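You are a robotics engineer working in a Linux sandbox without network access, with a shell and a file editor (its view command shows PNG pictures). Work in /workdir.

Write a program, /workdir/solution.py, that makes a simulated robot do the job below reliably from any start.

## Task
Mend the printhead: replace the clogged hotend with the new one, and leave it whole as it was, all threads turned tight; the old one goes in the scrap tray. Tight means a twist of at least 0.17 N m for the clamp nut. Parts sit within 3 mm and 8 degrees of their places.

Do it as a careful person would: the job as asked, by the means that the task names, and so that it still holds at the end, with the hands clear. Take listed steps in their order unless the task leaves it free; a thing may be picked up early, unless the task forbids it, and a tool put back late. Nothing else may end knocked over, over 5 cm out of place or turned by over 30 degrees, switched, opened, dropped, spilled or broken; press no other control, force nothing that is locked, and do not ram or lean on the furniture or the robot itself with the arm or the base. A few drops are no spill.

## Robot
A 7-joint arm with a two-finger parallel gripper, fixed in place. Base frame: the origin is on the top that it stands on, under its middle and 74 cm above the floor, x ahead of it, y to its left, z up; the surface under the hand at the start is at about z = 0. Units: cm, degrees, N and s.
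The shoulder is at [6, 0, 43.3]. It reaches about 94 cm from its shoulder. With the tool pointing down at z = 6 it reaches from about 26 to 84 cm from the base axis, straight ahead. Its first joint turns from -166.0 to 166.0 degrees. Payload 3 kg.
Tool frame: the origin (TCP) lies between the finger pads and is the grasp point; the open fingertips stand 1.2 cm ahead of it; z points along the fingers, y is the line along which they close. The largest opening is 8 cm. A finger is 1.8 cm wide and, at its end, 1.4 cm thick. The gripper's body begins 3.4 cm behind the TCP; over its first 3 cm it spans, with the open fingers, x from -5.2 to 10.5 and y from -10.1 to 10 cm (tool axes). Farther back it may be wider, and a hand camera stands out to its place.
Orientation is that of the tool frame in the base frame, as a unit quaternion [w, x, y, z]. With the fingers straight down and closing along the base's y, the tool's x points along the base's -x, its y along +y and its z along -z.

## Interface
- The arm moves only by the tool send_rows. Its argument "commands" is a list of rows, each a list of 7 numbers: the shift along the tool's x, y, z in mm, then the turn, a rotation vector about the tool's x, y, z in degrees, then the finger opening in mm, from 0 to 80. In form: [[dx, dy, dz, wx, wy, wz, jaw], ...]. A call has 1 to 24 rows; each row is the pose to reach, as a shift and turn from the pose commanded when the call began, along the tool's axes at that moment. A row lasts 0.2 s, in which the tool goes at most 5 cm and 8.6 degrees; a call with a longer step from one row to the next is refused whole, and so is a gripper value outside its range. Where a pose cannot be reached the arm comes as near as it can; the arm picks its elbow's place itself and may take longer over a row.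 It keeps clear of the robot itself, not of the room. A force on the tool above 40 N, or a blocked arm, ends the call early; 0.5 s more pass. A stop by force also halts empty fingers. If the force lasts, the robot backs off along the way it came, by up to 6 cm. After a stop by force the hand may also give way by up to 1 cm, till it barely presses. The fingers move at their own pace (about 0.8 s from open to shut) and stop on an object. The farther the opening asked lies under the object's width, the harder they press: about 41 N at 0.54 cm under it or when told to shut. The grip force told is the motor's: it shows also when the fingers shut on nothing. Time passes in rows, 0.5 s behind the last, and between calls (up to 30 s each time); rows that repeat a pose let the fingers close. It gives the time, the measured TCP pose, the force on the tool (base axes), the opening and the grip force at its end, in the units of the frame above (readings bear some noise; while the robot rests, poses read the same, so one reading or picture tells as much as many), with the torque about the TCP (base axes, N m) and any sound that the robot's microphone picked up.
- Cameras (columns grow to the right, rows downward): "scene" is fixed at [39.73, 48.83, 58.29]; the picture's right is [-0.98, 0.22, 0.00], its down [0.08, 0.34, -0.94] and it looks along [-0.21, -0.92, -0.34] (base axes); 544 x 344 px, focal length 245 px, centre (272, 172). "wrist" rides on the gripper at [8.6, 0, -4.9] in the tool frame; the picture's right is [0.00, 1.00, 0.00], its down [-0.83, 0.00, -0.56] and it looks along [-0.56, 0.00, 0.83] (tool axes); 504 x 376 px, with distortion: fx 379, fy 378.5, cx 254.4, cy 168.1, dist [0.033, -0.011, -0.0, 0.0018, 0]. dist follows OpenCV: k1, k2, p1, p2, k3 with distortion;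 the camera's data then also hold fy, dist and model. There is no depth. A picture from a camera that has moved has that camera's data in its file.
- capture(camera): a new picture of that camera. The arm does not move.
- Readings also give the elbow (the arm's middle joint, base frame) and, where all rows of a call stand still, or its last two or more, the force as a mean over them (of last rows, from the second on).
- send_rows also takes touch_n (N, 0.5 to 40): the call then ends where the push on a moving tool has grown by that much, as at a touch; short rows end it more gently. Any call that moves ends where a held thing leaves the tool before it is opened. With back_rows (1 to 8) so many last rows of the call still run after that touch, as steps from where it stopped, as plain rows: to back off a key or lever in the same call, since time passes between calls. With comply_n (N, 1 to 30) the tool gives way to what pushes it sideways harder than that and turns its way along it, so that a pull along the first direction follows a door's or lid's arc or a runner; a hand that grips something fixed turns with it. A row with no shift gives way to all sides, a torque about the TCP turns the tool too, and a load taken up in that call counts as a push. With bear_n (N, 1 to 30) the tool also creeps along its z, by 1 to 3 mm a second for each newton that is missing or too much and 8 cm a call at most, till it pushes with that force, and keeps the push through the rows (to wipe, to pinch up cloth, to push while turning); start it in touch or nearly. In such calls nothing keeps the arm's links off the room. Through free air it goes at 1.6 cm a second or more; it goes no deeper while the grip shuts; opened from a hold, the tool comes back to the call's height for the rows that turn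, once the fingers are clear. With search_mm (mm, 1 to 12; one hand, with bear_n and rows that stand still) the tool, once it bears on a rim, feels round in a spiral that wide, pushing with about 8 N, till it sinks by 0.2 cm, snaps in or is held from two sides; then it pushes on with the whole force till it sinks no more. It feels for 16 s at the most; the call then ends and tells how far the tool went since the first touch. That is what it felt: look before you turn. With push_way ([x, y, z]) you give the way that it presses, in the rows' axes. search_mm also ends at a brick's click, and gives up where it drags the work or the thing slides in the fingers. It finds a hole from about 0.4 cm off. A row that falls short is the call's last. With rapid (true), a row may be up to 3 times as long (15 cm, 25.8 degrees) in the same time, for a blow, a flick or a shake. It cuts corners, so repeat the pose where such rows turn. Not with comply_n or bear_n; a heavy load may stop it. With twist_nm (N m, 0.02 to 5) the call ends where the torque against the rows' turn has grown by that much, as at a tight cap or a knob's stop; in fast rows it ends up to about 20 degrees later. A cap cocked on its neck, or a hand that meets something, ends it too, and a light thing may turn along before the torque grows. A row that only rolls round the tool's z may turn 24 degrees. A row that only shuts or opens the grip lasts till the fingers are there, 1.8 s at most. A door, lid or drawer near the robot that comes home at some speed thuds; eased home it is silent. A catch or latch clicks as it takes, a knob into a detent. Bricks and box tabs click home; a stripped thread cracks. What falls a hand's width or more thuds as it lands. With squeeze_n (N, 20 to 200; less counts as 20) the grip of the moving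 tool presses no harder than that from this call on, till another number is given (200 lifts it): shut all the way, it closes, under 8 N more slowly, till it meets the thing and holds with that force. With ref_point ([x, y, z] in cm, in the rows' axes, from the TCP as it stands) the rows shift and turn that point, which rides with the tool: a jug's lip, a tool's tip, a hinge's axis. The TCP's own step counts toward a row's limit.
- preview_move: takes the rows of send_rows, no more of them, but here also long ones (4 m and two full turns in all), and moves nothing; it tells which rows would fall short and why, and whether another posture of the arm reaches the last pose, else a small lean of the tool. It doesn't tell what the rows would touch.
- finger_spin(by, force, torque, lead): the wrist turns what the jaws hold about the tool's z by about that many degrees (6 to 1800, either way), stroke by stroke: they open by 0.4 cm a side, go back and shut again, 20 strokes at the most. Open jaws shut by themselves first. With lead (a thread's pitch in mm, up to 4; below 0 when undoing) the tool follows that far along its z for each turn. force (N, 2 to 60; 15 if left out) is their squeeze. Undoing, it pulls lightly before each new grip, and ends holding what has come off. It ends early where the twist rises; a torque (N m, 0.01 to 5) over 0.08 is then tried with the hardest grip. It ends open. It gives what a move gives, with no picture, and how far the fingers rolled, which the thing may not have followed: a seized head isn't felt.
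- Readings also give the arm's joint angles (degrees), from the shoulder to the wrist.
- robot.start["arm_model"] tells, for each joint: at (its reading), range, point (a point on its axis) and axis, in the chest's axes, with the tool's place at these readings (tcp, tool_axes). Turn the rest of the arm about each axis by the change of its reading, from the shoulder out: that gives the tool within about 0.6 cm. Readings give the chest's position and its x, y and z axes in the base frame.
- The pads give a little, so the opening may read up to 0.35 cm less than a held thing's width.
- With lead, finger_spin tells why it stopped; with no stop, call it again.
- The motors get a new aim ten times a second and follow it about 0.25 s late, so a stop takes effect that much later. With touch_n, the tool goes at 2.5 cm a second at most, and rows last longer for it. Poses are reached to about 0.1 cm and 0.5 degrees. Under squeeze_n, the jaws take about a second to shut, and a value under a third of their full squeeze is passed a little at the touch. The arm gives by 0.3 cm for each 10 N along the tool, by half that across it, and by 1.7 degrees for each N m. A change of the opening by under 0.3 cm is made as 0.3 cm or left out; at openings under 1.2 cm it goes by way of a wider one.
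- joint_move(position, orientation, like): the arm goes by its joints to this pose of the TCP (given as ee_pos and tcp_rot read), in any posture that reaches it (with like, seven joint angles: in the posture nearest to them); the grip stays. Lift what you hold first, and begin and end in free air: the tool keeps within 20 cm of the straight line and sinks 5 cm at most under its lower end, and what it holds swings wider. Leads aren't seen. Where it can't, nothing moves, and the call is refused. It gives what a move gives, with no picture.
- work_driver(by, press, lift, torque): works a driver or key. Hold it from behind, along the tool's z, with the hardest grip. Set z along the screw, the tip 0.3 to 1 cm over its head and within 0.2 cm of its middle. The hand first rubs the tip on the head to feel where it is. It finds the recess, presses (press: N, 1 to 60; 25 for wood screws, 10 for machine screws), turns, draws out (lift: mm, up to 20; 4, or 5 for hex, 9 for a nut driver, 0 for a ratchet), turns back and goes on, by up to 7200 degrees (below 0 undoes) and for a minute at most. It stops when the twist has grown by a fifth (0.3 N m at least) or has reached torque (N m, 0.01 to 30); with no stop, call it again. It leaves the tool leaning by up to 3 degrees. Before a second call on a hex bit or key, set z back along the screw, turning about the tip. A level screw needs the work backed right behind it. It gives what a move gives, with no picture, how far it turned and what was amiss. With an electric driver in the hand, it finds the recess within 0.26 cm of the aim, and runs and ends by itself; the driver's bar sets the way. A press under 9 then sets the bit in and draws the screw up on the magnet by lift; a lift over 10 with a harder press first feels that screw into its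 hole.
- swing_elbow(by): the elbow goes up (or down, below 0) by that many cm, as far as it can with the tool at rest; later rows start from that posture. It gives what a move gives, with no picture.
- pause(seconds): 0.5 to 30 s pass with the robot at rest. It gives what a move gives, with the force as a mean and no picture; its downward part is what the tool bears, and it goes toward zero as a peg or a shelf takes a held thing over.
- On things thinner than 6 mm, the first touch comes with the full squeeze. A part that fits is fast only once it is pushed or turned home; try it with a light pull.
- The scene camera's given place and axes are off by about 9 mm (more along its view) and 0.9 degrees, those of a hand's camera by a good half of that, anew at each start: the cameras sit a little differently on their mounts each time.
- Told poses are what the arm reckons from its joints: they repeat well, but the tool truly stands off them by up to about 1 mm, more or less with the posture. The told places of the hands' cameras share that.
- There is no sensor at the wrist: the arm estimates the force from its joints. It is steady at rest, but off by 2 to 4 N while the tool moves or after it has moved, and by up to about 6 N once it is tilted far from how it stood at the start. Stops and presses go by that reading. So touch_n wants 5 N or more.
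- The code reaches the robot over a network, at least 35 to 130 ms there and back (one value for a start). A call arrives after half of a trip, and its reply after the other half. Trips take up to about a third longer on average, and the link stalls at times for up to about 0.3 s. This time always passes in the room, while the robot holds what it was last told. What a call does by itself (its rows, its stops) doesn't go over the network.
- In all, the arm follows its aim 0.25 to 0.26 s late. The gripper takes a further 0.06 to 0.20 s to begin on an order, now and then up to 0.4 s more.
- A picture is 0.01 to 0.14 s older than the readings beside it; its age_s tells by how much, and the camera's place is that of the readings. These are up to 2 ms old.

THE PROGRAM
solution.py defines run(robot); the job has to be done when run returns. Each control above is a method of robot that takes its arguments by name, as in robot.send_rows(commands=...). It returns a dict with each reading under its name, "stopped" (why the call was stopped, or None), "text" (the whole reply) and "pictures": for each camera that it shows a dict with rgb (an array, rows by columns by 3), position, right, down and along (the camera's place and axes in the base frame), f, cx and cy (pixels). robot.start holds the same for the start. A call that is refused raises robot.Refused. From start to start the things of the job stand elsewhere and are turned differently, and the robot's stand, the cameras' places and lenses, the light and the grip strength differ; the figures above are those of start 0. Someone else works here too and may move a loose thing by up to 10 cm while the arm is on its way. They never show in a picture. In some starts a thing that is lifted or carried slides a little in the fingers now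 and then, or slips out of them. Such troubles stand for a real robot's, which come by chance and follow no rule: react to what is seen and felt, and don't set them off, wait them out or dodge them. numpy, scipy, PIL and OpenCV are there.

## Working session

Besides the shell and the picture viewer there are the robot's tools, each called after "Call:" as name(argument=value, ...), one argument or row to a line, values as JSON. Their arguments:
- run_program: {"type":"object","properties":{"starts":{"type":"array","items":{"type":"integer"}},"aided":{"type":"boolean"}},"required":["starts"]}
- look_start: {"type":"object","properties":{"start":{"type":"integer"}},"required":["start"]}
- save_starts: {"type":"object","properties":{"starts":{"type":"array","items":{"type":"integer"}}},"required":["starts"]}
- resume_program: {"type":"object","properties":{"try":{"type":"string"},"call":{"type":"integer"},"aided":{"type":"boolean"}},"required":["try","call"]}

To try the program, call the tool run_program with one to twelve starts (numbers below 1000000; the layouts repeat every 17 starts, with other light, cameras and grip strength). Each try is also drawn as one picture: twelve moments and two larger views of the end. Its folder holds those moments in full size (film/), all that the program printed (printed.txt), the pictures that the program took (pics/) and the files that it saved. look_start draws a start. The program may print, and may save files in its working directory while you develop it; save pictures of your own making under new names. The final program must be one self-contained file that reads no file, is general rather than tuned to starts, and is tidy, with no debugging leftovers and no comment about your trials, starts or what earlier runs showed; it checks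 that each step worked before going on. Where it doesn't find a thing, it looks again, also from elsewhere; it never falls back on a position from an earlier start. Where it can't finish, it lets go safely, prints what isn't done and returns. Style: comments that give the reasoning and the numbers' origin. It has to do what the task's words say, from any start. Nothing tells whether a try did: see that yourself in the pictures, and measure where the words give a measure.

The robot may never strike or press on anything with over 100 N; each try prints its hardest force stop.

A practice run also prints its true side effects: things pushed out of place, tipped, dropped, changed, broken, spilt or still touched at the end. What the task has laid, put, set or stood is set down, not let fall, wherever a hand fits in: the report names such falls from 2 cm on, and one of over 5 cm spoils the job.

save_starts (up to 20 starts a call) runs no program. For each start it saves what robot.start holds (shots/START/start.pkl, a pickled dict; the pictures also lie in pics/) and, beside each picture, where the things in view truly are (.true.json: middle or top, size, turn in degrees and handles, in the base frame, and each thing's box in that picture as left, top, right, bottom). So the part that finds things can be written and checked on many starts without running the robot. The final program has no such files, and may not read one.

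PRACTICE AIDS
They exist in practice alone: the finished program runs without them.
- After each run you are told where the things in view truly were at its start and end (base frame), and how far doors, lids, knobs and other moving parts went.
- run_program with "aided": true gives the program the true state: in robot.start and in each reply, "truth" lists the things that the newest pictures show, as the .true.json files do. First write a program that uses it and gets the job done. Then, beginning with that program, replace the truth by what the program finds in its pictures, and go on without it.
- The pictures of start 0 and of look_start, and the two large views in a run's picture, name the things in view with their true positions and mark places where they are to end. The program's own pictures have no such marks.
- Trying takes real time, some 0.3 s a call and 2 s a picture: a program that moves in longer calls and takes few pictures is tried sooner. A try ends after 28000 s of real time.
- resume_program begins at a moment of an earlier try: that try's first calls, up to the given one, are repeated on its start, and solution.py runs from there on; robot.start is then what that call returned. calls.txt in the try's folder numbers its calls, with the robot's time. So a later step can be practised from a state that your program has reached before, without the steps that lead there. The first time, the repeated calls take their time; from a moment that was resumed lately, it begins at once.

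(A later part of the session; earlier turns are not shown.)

```bash
cd /workdir/dev && ls && wc -l p*_*.py && cat mk.sh && cat p1_core.py p2_things.py
```

```text
ba.py
cal.pkl
chk.py
dbg.py
dims.pkl
dims.py
e1.py
e10.py
e2.py
e3.py
e4.py
e5.py
e6.py
e7.py
e8.py
e9.py
geo.py
keep_solution.py
lib0.py
lib1.py
m0.npy
m1.npy
mk.sh
models_par.py
mont.py
old
old2
p1_core.py
p2_things.py
p3_view.py
p4_arm.py
p5_bench.py
p6_job.py
p7_job.py
probe.py
r2.py
rect.py
sim.py
slip.py
sub.py
t0.py
t1.py
t10.py
t11.py
t2.py
t3.py
t4.py
t5.py
t6.py
t7.py
t8.py
t9.py
v.py
why.py
x1.py
  169 p1_core.py
   96 p2_things.py
  269 p3_view.py
  170 p4_arm.py
   71 p5_bench.py
  325 p6_job.py
  471 p7_job.py
 1571 total
#!/bin/sh
# mk.sh [extra files]: dev build
cd /workdir/dev; cat p[1-9]_*.py "$@" > ../solution.py; python3 -m pyflakes ../solution.py 2>/dev/null; python3 -c "compile(open('../solution.py').read(),'s','exec')"
from collections import namedtuple
from contextlib import suppress
from functools import partial
from itertools import product

import cv2
import numpy as np
from scipy.spatial.transform import Rotation

# ------------------------------------------------------------------- poses
# A pose is a 4 x 4 matrix. Lengths are in cm and angles in degrees.

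UP = np.array([0.0, 0.0, 1.0])


def pose(shift=(0, 0, 0), turn=(0, 0, 0)):
    """The pose with this shift and this rotation vector."""
    out = np.eye(4)
    out[:3, :3] = Rotation.from_rotvec(turn, degrees=True).as_matrix()
    out[:3, 3] = shift
    return out


def upright(x=0.0, y=0.0, z=0.0, yaw=0.0):
    return pose((x, y, z), (0, 0, yaw))


def raised(frame, by):
    return upright(z=by) @ frame


def inv(frame):
    return np.linalg.inv(frame)


def carry(frame, points):
    """Points given in a frame, in that frame's parent."""
    return np.asarray(points, float) @ frame[:3, :3].T + frame[:3, 3]


def turn_of(frame):
    return Rotation.from_matrix(frame[:3, :3]).as_rotvec(degrees=True)


def yaw_of(frame):
    return np.degrees(np.arctan2(frame[1, 0], frame[0, 0]))


def slant(frame):
    return np.degrees(np.arccos(np.clip(frame[2, 2], -1, 1)))


def wrap(angle):
    return (angle + 180) % 360 - 180


def norm(vectors):
    return np.linalg.norm(vectors, axis=-1)


def unit(vectors):
    return vectors / np.maximum(norm(vectors), 1e-9)[..., None]


def ranked(choices):
    """The things of these (cost, thing) pairs, the cheapest first."""
    return [thing for _, thing in sorted(choices, key=lambda choice: choice[0])]


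# ------------------------------------------------------------------ shapes


class Prism:
    """A convex solid: an outline (anticlockwise) drawn from `low` to `high` along its z.

    `colour` names the colour class of its skin, if it has a dependable one.
    `weight` tells how much its edges count; with 0 it only hides other things.
    """

    def __init__(self, outline, low, high, colour=None, frame=np.eye(4), taper=1.0, weight=1.0):
        outline = np.asarray(outline, float)
        middle = outline.mean(0)
        self.foot = carry(frame, np.c_[outline, np.full(len(outline), low)])
        self.top = carry(frame, np.c_[middle + taper * (outline - middle), np.full(len(outline), high)])
        self.sides = unit(np.cross(np.roll(self.foot, -1, 0) - self.foot, self.top - self.foot))
        self.axis = frame[:3, 2]
        self.normals = np.vstack([self.sides, self.axis, -self.axis])
        self.offsets = (self.normals * np.vstack([self.foot, self.top[0], self.foot[0]])).sum(1)
        self.colour, self.weight = colour, weight

    def edges(self):
        """Each edge as start, end and the normals of the two faces that meet in it."""
        for i in range(len(self.foot)):
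            yield self.foot[i - 1], self.foot[i], self.sides[i - 1], -self.axis
            yield self.top[i - 1], self.top[i], self.sides[i - 1], self.axis
            yield self.foot[i], self.top[i], self.sides[i - 1], self.sides[i]

    def skin(self, count, rng):
        """Points spread evenly over the faces, with the faces' normals."""
        after = np.roll(np.arange(len(self.foot)), -1)
        foot, top, n = self.foot, self.top, len(self.foot)
        corners = np.concatenate([
            np.stack([foot, foot[after], top], 1), np.stack([top, foot[after], top[after]], 1),
            np.stack([top, top[after], np.tile(top.mean(0), (n, 1))], 1),
            np.stack([foot, foot[after], np.tile(foot.mean(0), (n, 1))], 1)])
        normals = np.vstack([self.sides, self.sides, np.tile(self.axis, (n, 1)), np.tile(-self.axis, (n, 1))])
        area = norm(np.cross(corners[:, 1] - corners[:, 0], corners[:, 2] - corners[:, 0])) / 2
        pick = rng.choice(len(area), int(count * area.sum()) + 1, p=area / area.sum())
        mix = rng.dirichlet(np.ones(3), len(pick))
        return (corners[pick] * mix[..., None]).sum(1), normals[pick]

    def hides(self, points, eye):
        """Which points it hides from the eye. It is shrunk by 0.3 mm, so as to spare its own rim."""
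        outside = points @ self.normals.T - self.offsets + 0.03
        rate = (eye - points) @ self.normals.T
        rate[np.abs(rate) < 1e-9] = 1e-9
        reach = -outside / rate
        enter = np.where(rate < 0, reach, 0).max(1)
        leave = np.where(rate > 0, reach, 1).min(1)
        return enter < leave


def ring(radius, x=0.0, y=0.0, corners=28):
    angle = np.arange(corners) * 2 * np.pi / corners
    return np.c_[x + radius * np.cos(angle), y + radius * np.sin(angle)]


def oblong(x0, x1, y0, y1):
    (x0, x1), (y0, y1) = sorted((x0, x1)), sorted((y0, y1))
    return [(x0, y0), (x1, y0), (x1, y1), (x0, y1)]


class Shape:
    """A thing's looks: convex solids, and marks (outline, frame) drawn on the face that the frame's z stands on."""

    def __init__(self, solids, marks=(), spacing=0.2):
        self.solids = solids
        edges = [(*edge, solid.weight) for solid in solids if solid.weight for edge in solid.edges()]
        for outline, frame in marks:
            line, face = carry(frame, np.c_[outline, np.zeros(len(outline))]), frame[:3, 2]
            edges += [(line[i - 1], line[i], face, face, 1.0) for i in range(len(line))]
        rows = []
        for start, end, one, other, weight in edges:
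            count = max(1, round(norm(end - start) / spacing))
            # The facets of a round side make no crease; they show only as the outline.
            crease = one is other or one @ other < 0.8
            rows += [np.r_[start + (end - start) * (k + 0.5) / count, unit(end - start), one, other, crease, weight]
                     for k in range(count)]
        rows = np.array(rows).reshape(-1, 14)
        self.points, self.ways, self.one, self.other = (rows[:, k:k + 3] for k in (0, 3, 6, 9))
        self.crease, self.weights = rows[:, 12] > 0, rows[:, 13]
        self.corners = np.vstack([np.vstack([solid.foot, solid.top]) for solid in solids])
        rng = np.random.default_rng(0)
        patches = [(*solid.skin(0.4 / spacing ** 2, rng), solid.colour) for solid in solids if solid.colour]
        self.skin = np.vstack([points for points, _, _ in patches] + [np.empty((0, 3))])
        self.skin_normals = np.vstack([normals for _, normals, _ in patches] + [np.empty((0, 3))])
        self.skin_colours = np.array([colour for points, _, colour in patches for _ in points])

    def depth(self, place, points):
        """How deep the points lie within the thing; below 0 they are outside."""
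        local = carry(inv(place), points)
        return np.max([(solid.offsets - local @ solid.normals.T).min(1) for solid in self.solids], axis=0)

    def hides(self, place, points, eye):
        local, eye = carry(inv(place), points), carry(inv(place), eye)
        hidden = np.zeros(len(points), bool)
        for solid in self.solids:
            hidden[~hidden] = solid.hides(local[~hidden], eye)
        return hidden


# ------------------------------------------------------------------ things
# All sizes were measured on the parts, in close pictures from several sides. Each frame has its origin
# under the part's middle, so that a part rests on the bench at z = 0. In the head's frame the nozzle
# points along -y and the motor stands at +y.

ALONG_Y = pose(turn=(-90, 0, 0))
BOTH = (-1, 1)


def head_parts():
    w, c = 2.083, 1.59
    motor = np.array([(c, -w), (w, -c), (w, c), (c, w), (-c, w), (-w, c), (-w, -c), (-c, -w)]) + (0, 7.095)
    solids = [Prism(oblong(-7.47, 7.47, -6.98, 10.47), 0, 0.55, "grey"),  # plate
              Prism(oblong(-5.34, 5.34, -3.54, 9.33), 0.55, 2.09, "orange"),  # carriage
              Prism(oblong(-1.54, 1.54, -4.58, -3.54), 0.55, 2.09, "orange"),  # rest for the heater block
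              Prism(motor, 2.2, 4.42), Prism(ring(0.806, 0, 7.095), 4.42, 6.2, weight=0),
              Prism(ring(0.3, 2.6, 1, 12), 4.1, 6.2), Prism(ring(0.3, -2.6, 1, 12), 4.1, 5.3)]  # stud, post
    for s in BOTH:
        solids += [Prism(oblong(s * 1.31, s * 3.68, 0.3, 1.69), 2.2, 4.1),  # pillar
                   Prism(oblong(s * 4.65, s * 5.3, -2.9, 2.9), 2.2, 3.1, weight=0)]  # guides for the cover
        solids += [Prism(oblong(s * 3.0, s * 4.6, t * 2.85, t * 3.4), 2.2, 3.1, weight=0) for t in BOTH]
    marks = [(ring(0.806), upright(0, 7.095, 6.2))]
    marks += [(ring(0.232, corners=12), upright(s * 1.548, 7.095 + t * 1.548, 4.42)) for s in BOTH for t in BOTH]
    marks += [(ring(0.157, corners=8), upright(s * 6.6, y, 0.81)) for s in BOTH for y in (-6.0, 9.48)]
    return solids, marks


def cover_parts(z=0.0):
    screws = [(s * 1.602, t * 1.602) for s in BOTH for t in BOTH]
    solids = [Prism(oblong(-4.58, 4.58, -2.76, 2.76), z, z + 4.89, "black"),
              Prism(ring(1.95), z + 4.89, z + 5.72, weight=0)]  # fan
    solids += [Prism(ring(0.33, x, y, 8), z + 4.89, z + 5.9, weight=0) for x, y in screws]
    marks = [(ring(0.773), upright(z=z + 5.74))] + [(ring(0.264, corners=12), upright(*at, z + 5.92)) for at in screws]
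    # The open underside, and the notch and vents in the wall on the nozzle's side, tell how it lies after a fall.
    front = pose((0, -2.76, z), (90, 0, 0))
    marks += [(oblong(-4.32, 4.32, -2.5, 2.5), pose((0, 0, z), (180, 0, 0))), (oblong(-1.3, 1.3, 0, 2.6), front)]
    marks += [(oblong(s * 1.95, s * 4.05, 1.38 + 0.61 * k, 1.63 + 0.61 * k), front) for s in BOTH for k in (0, 2, 4)]
    return solids, marks


def hotend_solids(block):
    """Nozzle, heater block, neck, fins, collar, groove and collar, one after the other along y.

    The fins count for little: they blur into one from afar, and match one pitch off nearly as well.
    """
    def piece(outline, start, end, colour=None, **more):
        return Prism(outline, start, end, colour, upright(z=1.1) @ ALONG_Y, **more)

    return [piece(ring(0.06, corners=12), -3.34, -2.84, taper=6.4), piece(ring(0.386, corners=12), -2.84, -2.53),
            piece(oblong(-1.054, 1.054, -1.054, 1.054), -2.53, -1.39, block),
            piece(ring(0.2, corners=12), -1.39, -0.769), piece(ring(0.6), -0.769, 1.93, weight=0),
            *(piece(ring(1.047, corners=20), -0.769 + 0.321 * k, -0.641 + 0.321 * k, "grey", weight=0.2)
              for k in range(9)),
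            piece(ring(0.806), 1.93, 2.338), piece(ring(0.606), 2.338, 2.923), piece(ring(0.806), 2.923, 3.262)]


def tray_parts():
    """Only its outline counts, round the rim and round the foot: the inner edges are red on red."""
    def rim(x, y, cut=0.5):
        half = np.array([(x - cut, -y), (x, cut - y), (x, y - cut), (x - cut, y)])
        return np.vstack([half, -half])

    solids = [Prism(oblong(-5.8, 5.8, -5.3, 5.3), 0, 0.4, "red", weight=0)]
    for s in BOTH:
        solids += [Prism(oblong(-6.3, 6.3, s * 5.3, s * 5.8), 0, 2.6, "red", weight=0),
                   Prism(oblong(s * 5.8, s * 6.3, -5.3, 5.3), 0, 2.6, "red", weight=0)]
    return solids, [(rim(6.3, 5.8), upright(z=2.6)), (rim(6.08, 5.58), upright())]


def fingers(opening):
    """The fingers in the tool's frame, drawn a little large: they serve to leave out what they hide."""
    gap = opening / 2
    return Shape([Prism(oblong(-x, x, s * (gap + inner), s * (gap + outer)), -3.4, tip, weight=0)
                  for s in BOTH for x, inner, outer, tip in ((1.0, -0.05, 1.6, 1.3), (1.2, 0.5, 2.3, 0.2))])


HEAD, COVER, NUT, BAR, OLD, NEW, TRAY = ("printhead", "fan cover", "clamp nut", "clamp bar",
                                         "clogged hotend", "new hotend", "scrap tray")
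SHAPES = {
    HEAD: Shape(*head_parts(), spacing=0.4),
    COVER: Shape(*cover_parts(), spacing=0.3),
    NUT: Shape([Prism(ring(1.224, corners=40), 0.39, 1.39, "brass"), Prism(ring(0.6), 0, 0.39)],
               [(ring(0.319), upright(z=1.4)), (ring(0.319), pose(turn=(180, 0, 0)))], 0.15),
    BAR: Shape([Prism(oblong(-1.87, 1.87, -0.634, 0.634), 0, 1, "grey")]
               + [Prism(ring(0.762, s * 2.6), 0, 1) for s in BOTH],
               [(ring(0.452, s * 2.6), face) for s in BOTH for face in (upright(z=1), pose(turn=(180, 0, 0)))], 0.15),
    OLD: Shape(hotend_solids("burnt"), spacing=0.15),
    NEW: Shape(hotend_solids("sock"), spacing=0.15),
    TRAY: Shape(*tray_parts(), spacing=0.4),
}
SHUT_HEAD = Shape(*(a + b for a, b in zip(head_parts(), cover_parts(2.2))), spacing=0.4)
# Where the parts sit in the head. A hotend's groove, 2.63 from its middle, lies between the pillars.
SEATS = {COVER: upright(0, 0, 2.2), NUT: upright(2.6, 1, 5.1), BAR: upright(0, 1, 4.1),
         OLD: upright(0, -1.67, 2.2), NEW: upright(0, -1.67, 2.2)}
```

```bash
cd /workdir/dev && cat p3_view.py p4_arm.py
```

```text
# ---------------------------------------------------------------- pictures


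class Mount:
    """A camera's pose on what carries it, and how unsure that is (shift in cm, turn in degrees)."""

    def __init__(self, frame, doubt=np.zeros(6)):
        self.frame, self.doubt = frame, np.asarray(doubt, float)


def camera_pose(picture):
    axes = np.column_stack([picture["right"], picture["down"], picture["along"]])
    return pose(picture["position"], Rotation.from_matrix(axes).as_rotvec(degrees=True))


def thinned(index, most):
    return index if len(index) <= most else np.random.default_rng(0).choice(index, most, replace=False)


def colour_classes(rgb):
    """Masks of the colours that the things have.

    Hue and saturation are used, since shade and brightness vary widely; the bounds lie about midway
    between the things' own values. Black is told against the bench, which fills most of a picture.
    """
    smooth = cv2.GaussianBlur(rgb.astype(np.float32) / 255, (0, 0), 1.0)
    hue, rich, light = cv2.split(cv2.cvtColor(smooth, cv2.COLOR_RGB2HSV))
    blue = (hue > 185) & (hue < 240)
    bench = blue & (rich > 0.16) & (rich < 0.62)
    usual = np.median(light[bench]) if bench.any() else np.median(light)
    hue = wrap(hue)
    return {"bench": bench & (light > 0.3 * usual),
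            "sock": blue & (rich > 0.6),
            "orange": (hue > 12) & (hue < 30) & (rich > 0.55),
            "brass": (hue > 30) & (hue < 65) & (rich > 0.4),
            "red": (np.abs(hue) < 12) & (rich > 0.4),
            "grey": (rich < 0.25) & (light > 0.35 * usual),
            "burnt": ~blue & (rich < 0.6),
            "black": (light < 0.65 * usual) & (rich < 0.45)}


class View:
    """One picture, with where it was taken from."""

    def __init__(self, picture, carrier, mount, opening=None):
        self.carrier, self.mount = carrier, mount
        self.fingers = [] if opening is None else [(fingers(opening), carrier)]
        self.focal = np.array([picture["f"], picture.get("fy") or picture["f"]], float)
        self.centre = np.array([picture["cx"], picture["cy"]], float)
        self.dist = np.zeros(5) if picture.get("dist") is None else np.asarray(picture["dist"], float)
        self.size = np.array(picture["rgb"].shape[1::-1])
        self.colours = colour_classes(picture["rgb"])
        # The square root evens out the grain, and the edges' contrast, between light and shade.
        self.tones = cv2.GaussianBlur(16 * np.sqrt(picture["rgb"].astype(np.float32)), (0, 0), 0.7)

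    @property
    def camera(self):
        return self.carrier @ self.mount.frame

    def project(self, points, margin=0):
        """The points' pixels, and which of them lie in the picture."""
        local = carry(inv(self.camera), points)
        ahead = local[..., 2] > 1
        x, y = (np.clip(local[..., k] / np.where(ahead, local[..., 2], 1), -2, 2) for k in (0, 1))
        k1, k2, p1, p2, k3 = self.dist
        r2 = np.minimum(x * x + y * y, 2)  # Far outside the picture the polynomial would fold back.
        gain = 1 + r2 * (k1 + r2 * (k2 + r2 * k3))
        pixels = np.stack([x * gain + 2 * p1 * x * y + p2 * (r2 + 2 * x * x),
                           y * gain + 2 * p2 * x * y + p1 * (r2 + 2 * y * y)], -1) * self.focal + self.centre
        return pixels, ahead & np.all((pixels >= margin) & (pixels <= self.size - 1 - margin), -1)

    def read(self, image, pixels):
        column, row = (np.clip(np.rint(pixels[..., k]), 0, self.size[k] - 1).astype(int) for k in (0, 1))
        return image[row, column]

    def shows(self, points, screens):
        """Which points are in the picture and behind neither a finger nor one of the (shape, place) screens."""
        shown = self.project(points, margin=4)[1]
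        for shape, place in list(screens) + self.fingers:
            shown[shown] = ~shape.hides(place, points[shown], self.camera[:3, 3])
        return shown

    def edges_of(self, shape, place, screens, most=2000):
        """The indices of the shape's edge points that should show: its outline and its creases."""
        sight = carry(inv(place), self.camera[:3, 3]) - shape.points
        one, other = (sight * shape.one).sum(1) > 0, (sight * shape.other).sum(1) > 0
        index = thinned(np.flatnonzero((one != other) | (one & other & shape.crease)), most)
        return index[self.shows(carry(place, shape.points[index]), [(shape, place), *screens])]

    def skin_of(self, shape, place, screens, most=2000):
        sight = carry(inv(place), self.camera[:3, 3]) - shape.skin
        index = thinned(np.flatnonzero((unit(sight) * shape.skin_normals).sum(1) > 0.15), most)
        return index[self.shows(carry(place, shape.skin[index]), [(shape, place), *screens])]

    def trace(self, shape, place, index):
        """Pixels of these edge points, and the edges' normals in the picture."""
        pixels = self.project(carry(place, shape.points[index]))[0]
        way = unit(self.project(carry(place, shape.points[index] + 0.01 * shape.ways[index]))[0] - pixels)
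        return pixels, np.stack([-way[..., 1], way[..., 0]], -1)

    def nearest_edges(self, pixels, normals, reach):
        """How far along each normal the picture has an edge (px), and how clear that is (0 to 1)."""
        steps = np.arange(-reach - 1, reach + 1.01, 0.5)
        line = pixels[:, None] + normals[:, None] * steps[:, None]
        along = np.c_[normals[:, 1], -normals[:, 0]][:, None]
        # Three lines side by side: an edge that runs the expected way adds up, grain and knurls don't.
        tones = sum(cv2.remap(self.tones, (line + k * along).astype(np.float32), None, cv2.INTER_LINEAR,
                              borderMode=cv2.BORDER_REPLICATE) for k in (-1.2, 0, 1.2)) / 3
        slope, steps = norm(tones[:, 2:] - tones[:, :-2]), steps[1:-1]
        inner = slope[:, 1:-1]
        peak = (inner >= slope[:, :-2]) & (inner > slope[:, 2:])
        merit = np.where(peak, np.minimum(inner, 30) * np.exp(-0.5 * (steps[1:-1] / reach) ** 2), 0)
        row, best = np.arange(len(pixels)), merit.argmax(1) + 1
        before, at, after = (slope[row, best + k] for k in (-1, 0, 1))
        offset = steps[best] + np.clip(0.25 * (before - after) / np.minimum(before - 2 * at + after, -1e-6), -1, 1)
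        # Grain makes slopes of up to 4 tones a pixel; 20 is a plain edge.
        return offset, np.where(merit.max(1) > 0, np.clip((at - 4) / 16, 0, 1), 0)

    def support(self, shape, place, screens):
        """For each edge point that should show, how well it does (0 to 1); and the points' weights."""
        index = self.edges_of(shape, place, screens)
        if len(index) < 15:
            return np.zeros(1), np.ones(1)
        offset, clear = self.nearest_edges(*self.trace(shape, place, index), 3)
        return np.minimum(2 * clear, 1) * np.exp(-0.5 * (offset / 1.2) ** 2), shape.weights[index]

    def edge_field(self, blur):
        """The edges' directions as a blurred field of (cos 2a, sin 2a): clutter cancels out in it."""
        gx, gy = (cv2.Sobel(self.tones, cv2.CV_32F, *order, scale=0.125) for order in ((1, 0), (0, 1)))
        field = np.dstack([(gx * gx - gy * gy).sum(2), 2 * (gx * gy).sum(2)])
        return blur * cv2.GaussianBlur(field / (norm(field)[..., None] + 60), (0, 0), blur)


def fit(views, shape, place, doubt, screens=(), reaches=(6, 4, 2.5, 1.5), calibrate=False):
    """Moves a shape till its edges lie on those in the pictures; returns the new place.

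    `doubt` tells how far the place may be off, as shift and turn in the shape's own axes (0 holds it).
    Edges are looked for within each of the `reaches` (px) in turn. With `calibrate` the camera's mount is
    moved too. The steps are Gauss-Newton's, with little weight on stray matches.
    """
    mount = views[0].mount
    doubt = np.r_[doubt, mount.doubt if calibrate else np.zeros(6)]
    free = doubt > 0
    stiffness, gone = np.diag(doubt[free] ** -2.0), np.zeros(free.sum())
    for reach in reaches:
        slopes, offsets, weights = [], [], []
        for view in views:
            index = view.edges_of(shape, place, screens)
            if len(index) < 6:
                continue
            pixels, normals = view.trace(shape, place, index)
            offset, clear = view.nearest_edges(pixels, normals, reach)
            to_camera = inv(view.camera) @ place
            seen = carry(to_camera, shape.points[index])
            pull = normals * view.focal / seen[:, 2:]
            pull = np.c_[pull, -(pull * seen[:, :2]).sum(1) / seen[:, 2]]
            own = pull @ to_camera[:3, :3]
            slopes.append(np.c_[own, np.radians(np.cross(shape.points[index], own)),
                                -pull, -np.radians(np.cross(seen, pull))][:, free])
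            offsets.append(offset)
            weights.append(0.3 * clear * shape.weights[index])  # Neighbours err alike, so each is good to 2 px only.
        if not slopes:
            break
        slope, offset, weight = np.vstack(slopes), np.concatenate(offsets), np.concatenate(weights)
        step = np.zeros(len(gone))
        for slack in (1.0, 0.6, 0.35, 0.35, 0.35, 0.35):
            trust = weight / (1 + ((offset - slope @ step) / (slack * reach)) ** 2)
            step = np.linalg.solve(slope.T @ (slope * trust[:, None]) + stiffness,
                                   slope.T @ (trust * offset) - stiffness @ gone)
        gone += step
        change = np.zeros(12)
        change[free] = step
        place = place @ pose(change[:3], change[3:6])
        mount.frame = mount.frame @ pose(change[6:9], change[9:])
    return place


def agreement(view, shape, place, screens=()):
    """How well the picture bears a thing out, from 0 to 1: the shares of its edges and of its colours found."""
    support, weights = view.support(shape, place, screens)
    index = view.skin_of(shape, place, screens)
    pixels, names = view.project(carry(place, shape.skin[index]))[0], shape.skin_colours[index]
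    shares = [view.read(view.colours[name], pixels[names == name]).mean() for name in np.unique(names)]
    return np.average(support, weights=weights), np.mean(shares) if shares else 0.0


def sunk(shape, place, screens):
    """The share of a thing's edges that would lie over 3 mm deep in the bench or in other things."""
    points = carry(place, shape.points[::3])
    return np.mean(np.max([-points[:, 2], *(other.depth(at, points) for other, at in screens)], axis=0) > 0.3)


def evidence(views, shape, place, screens):
    """The edge points found, less those missed. Unlike a share, this grows with each further feature that shows."""
    return sum((support - 0.4) @ weights for support, weights in (view.support(shape, place, screens) for view in views))


def search(view, shape, middle, radius, yaws, screens=(), stances=(np.eye(4),)):
    """Likely places of a thing that rests within a radius of a point and at its height, the best first.

    A grid of places is scored by colours and by the edges' directions. Its step is a sixteenth of the
    thing's size, from where `fit` finds the rest of the way.
    """
    size = norm(np.ptp(shape.corners, axis=0))
    step, count = size / 16, int(radius * 16 / size)
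    cells = np.mgrid[-count:count + 1, -count:count + 1].reshape(2, -1).T
    cells = cells[norm(cells) <= count + 0.5]
    spots = middle + np.c_[cells * step, np.zeros(len(cells))]
    pixels, keep = view.project(spots + UP * shape.corners[:, 2].mean())
    if not keep.any():
        return []
    scale = view.focal[0] / np.median(norm(spots[keep] - view.camera[:3, 3]))
    colours = {name: view.colours[name].astype(np.float32) for name in np.unique(shape.skin_colours)}
    for mask in colours.values():  # Only spots with all of the thing's colours nearby are worth scoring.
        keep &= view.read(cv2.blur(mask, (int(0.8 * size * scale) + 1,) * 2), pixels) > 0.008
    blur = max(1.0, 0.5 * step * scale)
    field = view.edge_field(blur)
    colours = {name: cv2.GaussianBlur(mask, (0, 0), blur / 2) for name, mask in colours.items()}
    tiles, spots, scored = cells[keep] // 12, spots[keep], []
    for tile in np.unique(tiles, axis=0):  # Within a tile the same edges show, and run the same way.
        group = spots[(tiles == tile).all(1)]
        for yaw, stance in product(yaws, stances):
            turned = upright(yaw=yaw) @ stance
            place = pose(group.mean(0)) @ turned
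            edges, skin = view.edges_of(shape, place, screens, 200), view.skin_of(shape, place, screens, 120)
            if len(edges) < 20 or len(skin) < 8:
                continue
            nx, ny = view.trace(shape, place, edges)[1].T
            found = view.read(field, view.project(group[:, None] + carry(turned, shape.points[edges]))[0])
            score = (found * np.c_[nx * nx - ny * ny, 2 * nx * ny]).sum((1, 2)) / max(len(edges), 50)
            pixels = view.project(group[:, None] + carry(turned, shape.skin[skin]))[0]
            for name, mask in colours.items():
                own = shape.skin_colours[skin] == name
                score += view.read(mask, pixels[:, own]).sum(1) / max(own.sum(), 1) / len(colours)
            scored += [(-score[k], pose(group[k]) @ turned) for k in np.argsort(-score)[:2]]
    best = []
    for place in ranked(scored):
        if all(norm((place - other)[:3, 3]) > 2.5 * step or norm(turn_of(inv(other) @ place)) > 25 for other in best):
            best.append(place)
        if len(best) == 8:
            break
    return best


def best_fit(views, shape, guesses, doubt, screens=(), reaches=(8, 5, 3, 2, 1.5)):
    """The (merit, place) of the best fit from these guesses; the merit runs from 0 to 1.

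    A fit can stick at a neighbouring edge, so the best one is tried again from around where it ended.
    """
    def judged(guess, reaches):
        place = fit(views, shape, guess, doubt, screens, reaches)
        edges, colours = np.array([agreement(view, shape, place, screens) for view in views]).T
        possible = max(1 - 4 * sunk(shape, place, screens), 0) if screens else 1
        return possible * np.mean(edges * (0.2 + 0.8 * colours)), place

    best = max((judged(guess, reaches) for guess in guesses), key=lambda entry: entry[0], default=(0.0, None))
    if best[0] < 0.1:
        return best
    nudge = np.minimum(doubt, [0.2, 0.3, 0.2, 5, 5, 5])  # A hotend's fins repeat every 0.32 cm along y.
    for _ in range(3):
        moves = [sign * nudge * axis for axis in np.eye(6)[nudge > 0.1] for sign in (-1, 1)]
        other = max((judged(best[1] @ pose(move[:3], move[3:]), (4, 2.5, 1.5, 1.5)) for move in moves),
                    key=lambda entry: entry[0], default=best)
        if other[0] < best[0] + 0.01:
            break
        best = other
    return best


# --------------------------------------------------------------------- arm

DOWN = pose(turn=(180, 0, 0))  # The fingers straight down, the tool's x along the base's x.
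SHOULDER = np.array([6.0, 0.0, 43.3])
TOUCH = 6  # N. The force reading is off by up to 4 N in motion, so a touch can't be told by less.


class Trouble(Exception):
    """A step did not work."""


class OutOfReach(Trouble):
    """The arm came only part of the way."""


class Slipped(Trouble):
    """The held thing is no longer between the fingers."""


def azimuth(point):
    return np.degrees(np.arctan2(point[1] - SHOULDER[1], point[0] - SHOULDER[0]))


def split(tool):
    """A tool pose as its heading (about the vertical) and the tilt that is left, a rotation vector."""
    _, _, z, w = Rotation.from_matrix((tool @ DOWN)[:3, :3]).as_quat()
    heading = np.degrees(2 * np.arctan2(z, w))
    return heading, turn_of(upright(yaw=-heading) @ tool @ DOWN)


def wrist_roll(tool):
    """How far the last joint is from the middle of its range (-45, give or take 164) for a tool that points down."""
    return wrap(225 + azimuth(tool[:3, 3]) - split(tool)[0])


def reachable(tool, spare=0.0):
    """Pointing down, the arm reaches from 26 cm off the base's axis to 78 cm off the shoulder's.

    The outer bound is set by the wrist, some 26 cm behind the fingers, so a lean gains reach.
    This is a first, rough test; the robot's preview has the last word.
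    """
    wrist = carry(tool, (0, 0, -26))
    return (norm(tool[:2, 3]) > 27 + spare and norm((wrist - SHOULDER)[:2]) < 75 - spare
            and abs(wrist_roll(tool)) < 158 - spare)


class Arm:
    """Moves in base axes. Every call is reckoned from the measured pose, so errors don't add up."""

    def __init__(self, robot):
        self.robot = robot
        self.width = None  # Of the held thing.
        self.heard = ""  # All sounds since this was last emptied.
        self.jaw = float(np.clip(robot.start["opening"], 0, 8))
        self.note(robot.start)

    def note(self, reply):
        x, y, z, w = np.roll(reply["tcp_rot"], -1)
        self.pose = pose(reply["ee_pos"], Rotation.from_quat([x, y, z, w]).as_rotvec(degrees=True))
        self.push = reply["contact_force"][2]  # How hard the tool bears down.
        self.opening = reply["opening"]
        self.twist, self.roll = abs(reply["joint angles"][2]), reply["joint angles"][6] + 45  # Upper arm and wrist.
        self.stopped = reply["stopped"] or ""
        self.heard += str(reply.get("heard") or "")
        if self.width and (self.opening < self.width - 0.5 or "left the tool" in self.stopped):
            self.width = None
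            raise Slipped("it slipped out of the fingers")
        return reply

    def way_to(self, goal, count):
        """Evenly spaced poses up to the goal, round the shoulder, with the last joint kept within its range."""
        def polar(tool, roll):
            turn, (heading, tilt) = azimuth(tool[:3, 3]), split(tool)
            tilt = carry(upright(yaw=heading - turn), tilt)  # As the arm sees it: an outward lean stays outward.
            return np.r_[norm((tool[:3, 3] - SHOULDER)[:2]), turn, tool[2, 3], 225 - roll, tilt]

        start = polar(self.pose, self.roll + wrap(wrist_roll(self.pose) - self.roll))
        end = polar(goal, wrist_roll(goal))
        if abs(wrap(end[3] - start[3])) < 10:  # A small turn is never made the long way round.
            end[3] = start[3] + wrap(end[3] - start[3])
        return [upright(*SHOULDER[:2], 0, turn) @ pose((out, 0, z), tilt) @ upright(yaw=spin) @ DOWN
                for out, turn, z, spin, *tilt in np.linspace(start, end, count + 1)[1:]]

    def rows(self, origin, way):
        rows, last = [], np.zeros(3)
        for row in inv(origin) @ way:
            turn = turn_of(row)
            last = min(turn, turn - 360 * unit(turn), key=lambda choice: norm(choice - last))  # Goes on past 180.
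            rows.append([float(v) for v in (*(10 * row[:3, 3]), *last, 10 * self.jaw)])
        return rows

    def can_reach(self, tool):
        """Asks the robot whether it could come down to this pose from above."""
        way = [*self.way_to(raised(tool, 4), 10), tool]
        return "fall short" not in self.robot.preview_move(commands=self.rows(self.pose, way))["text"]

    def swing(self, goal):
        """Goes by the joints, high in the air, into the plain posture: the first joint faces the tool.

        In rows the arm may twist its upper arm instead, until it meets its own body or a joint's end.
        """
        count = int(abs(azimuth(goal[:3, 3]) - azimuth(self.pose[:3, 3])) / 35) + 1  # Keeps the arc near its chord.
        for tool in self.way_to(goal, count):
            like = [float(azimuth(tool[:3, 3])), 10, 0, 125, 0, 45, float(wrist_roll(tool) - 45)]
            try:
                self.note(self.robot.joint_move(position=tool[:3, 3].tolist(), like=like, orientation=np.roll(
                    Rotation.from_matrix(tool[:3, :3]).as_quat(), 1).tolist()))
            except self.robot.Refused:
                self.go(self.way_to(tool, 12))

    def follow(self, way, step=3.0, **options):
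        """Goes through these poses in rows of at most `step` cm and 8 degrees. True if nothing stopped it."""
        poses, last = [], self.pose
        for tool in way:
            change = inv(last) @ tool
            count = int(max(norm(change[:3, 3]) / step, norm(turn_of(change)) / 8)) + 1
            poses += [last @ pose(change[:3, 3] * k / count, turn_of(change) * k / count) for k in range(1, count + 1)]
            last = tool
        poses.append(last)  # One row at rest lets the tool settle before it is read.
        origin = self.pose
        for first in range(0, len(poses), 22):  # So many rows stay under half a turn.
            part = poses[first:first + 22]
            self.note(self.robot.send_rows(commands=self.rows(origin, part), **options))
            if self.stopped:
                return False
            origin = part[-1]
        return True

    def go(self, way, step=3.0):
        """Follows a way through free air and checks that the tool got there."""
        if not self.follow(way, step):
            raise Trouble(f"the arm was stopped on its way ({self.stopped})")
        miss = inv(self.pose) @ way[-1]
        if norm(miss[:3, 3]) > 1 or norm(turn_of(miss)) > 4:
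            raise OutOfReach("the arm can't reach where it should go")

    def shift(self, by, step=3.0, **options):
        return self.follow([pose(by) @ self.pose], step, **options)

    def feel(self, goal, step=0.2):
        """Goes slowly toward the goal until it touches; returns how far above the goal it ended."""
        self.follow([goal], step, touch_n=TOUCH)
        return self.pose[2, 3] - goal[2, 3]

    def feel_round(self):
        """Bears down lightly and feels round for the way in; the pictures leave an error of 1 mm or so."""
        self.note(self.robot.send_rows(commands=[[0, 0, 0, 0, 0, 0, 10 * self.jaw]] * 4, bear_n=7, search_mm=2.5))

    def set_jaw(self, opening):
        self.jaw = opening
        self.note(self.robot.send_rows(commands=[[0, 0, 0, 0, 0, 0, 10 * opening]], squeeze_n=200))

    def grip(self, width):
        """Shuts the fingers; true if they hold something of that width. The pads give by up to 0.35 cm."""
        self.set_jaw(0.0)
        self.width = width if width - 0.45 < self.opening < width + 0.3 else None
        return self.width is not None

    def release(self, opening):
        self.width = None
        self.set_jaw(opening)

    def spin(self, **options):
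        """finger_spin; returns how far the fingers rolled."""
        self.width = None
        reply = self.note(self.robot.finger_spin(**options))
        self.jaw = float(np.clip(self.opening, 0, 8))
        return abs(reply["fingers rolled"])
```

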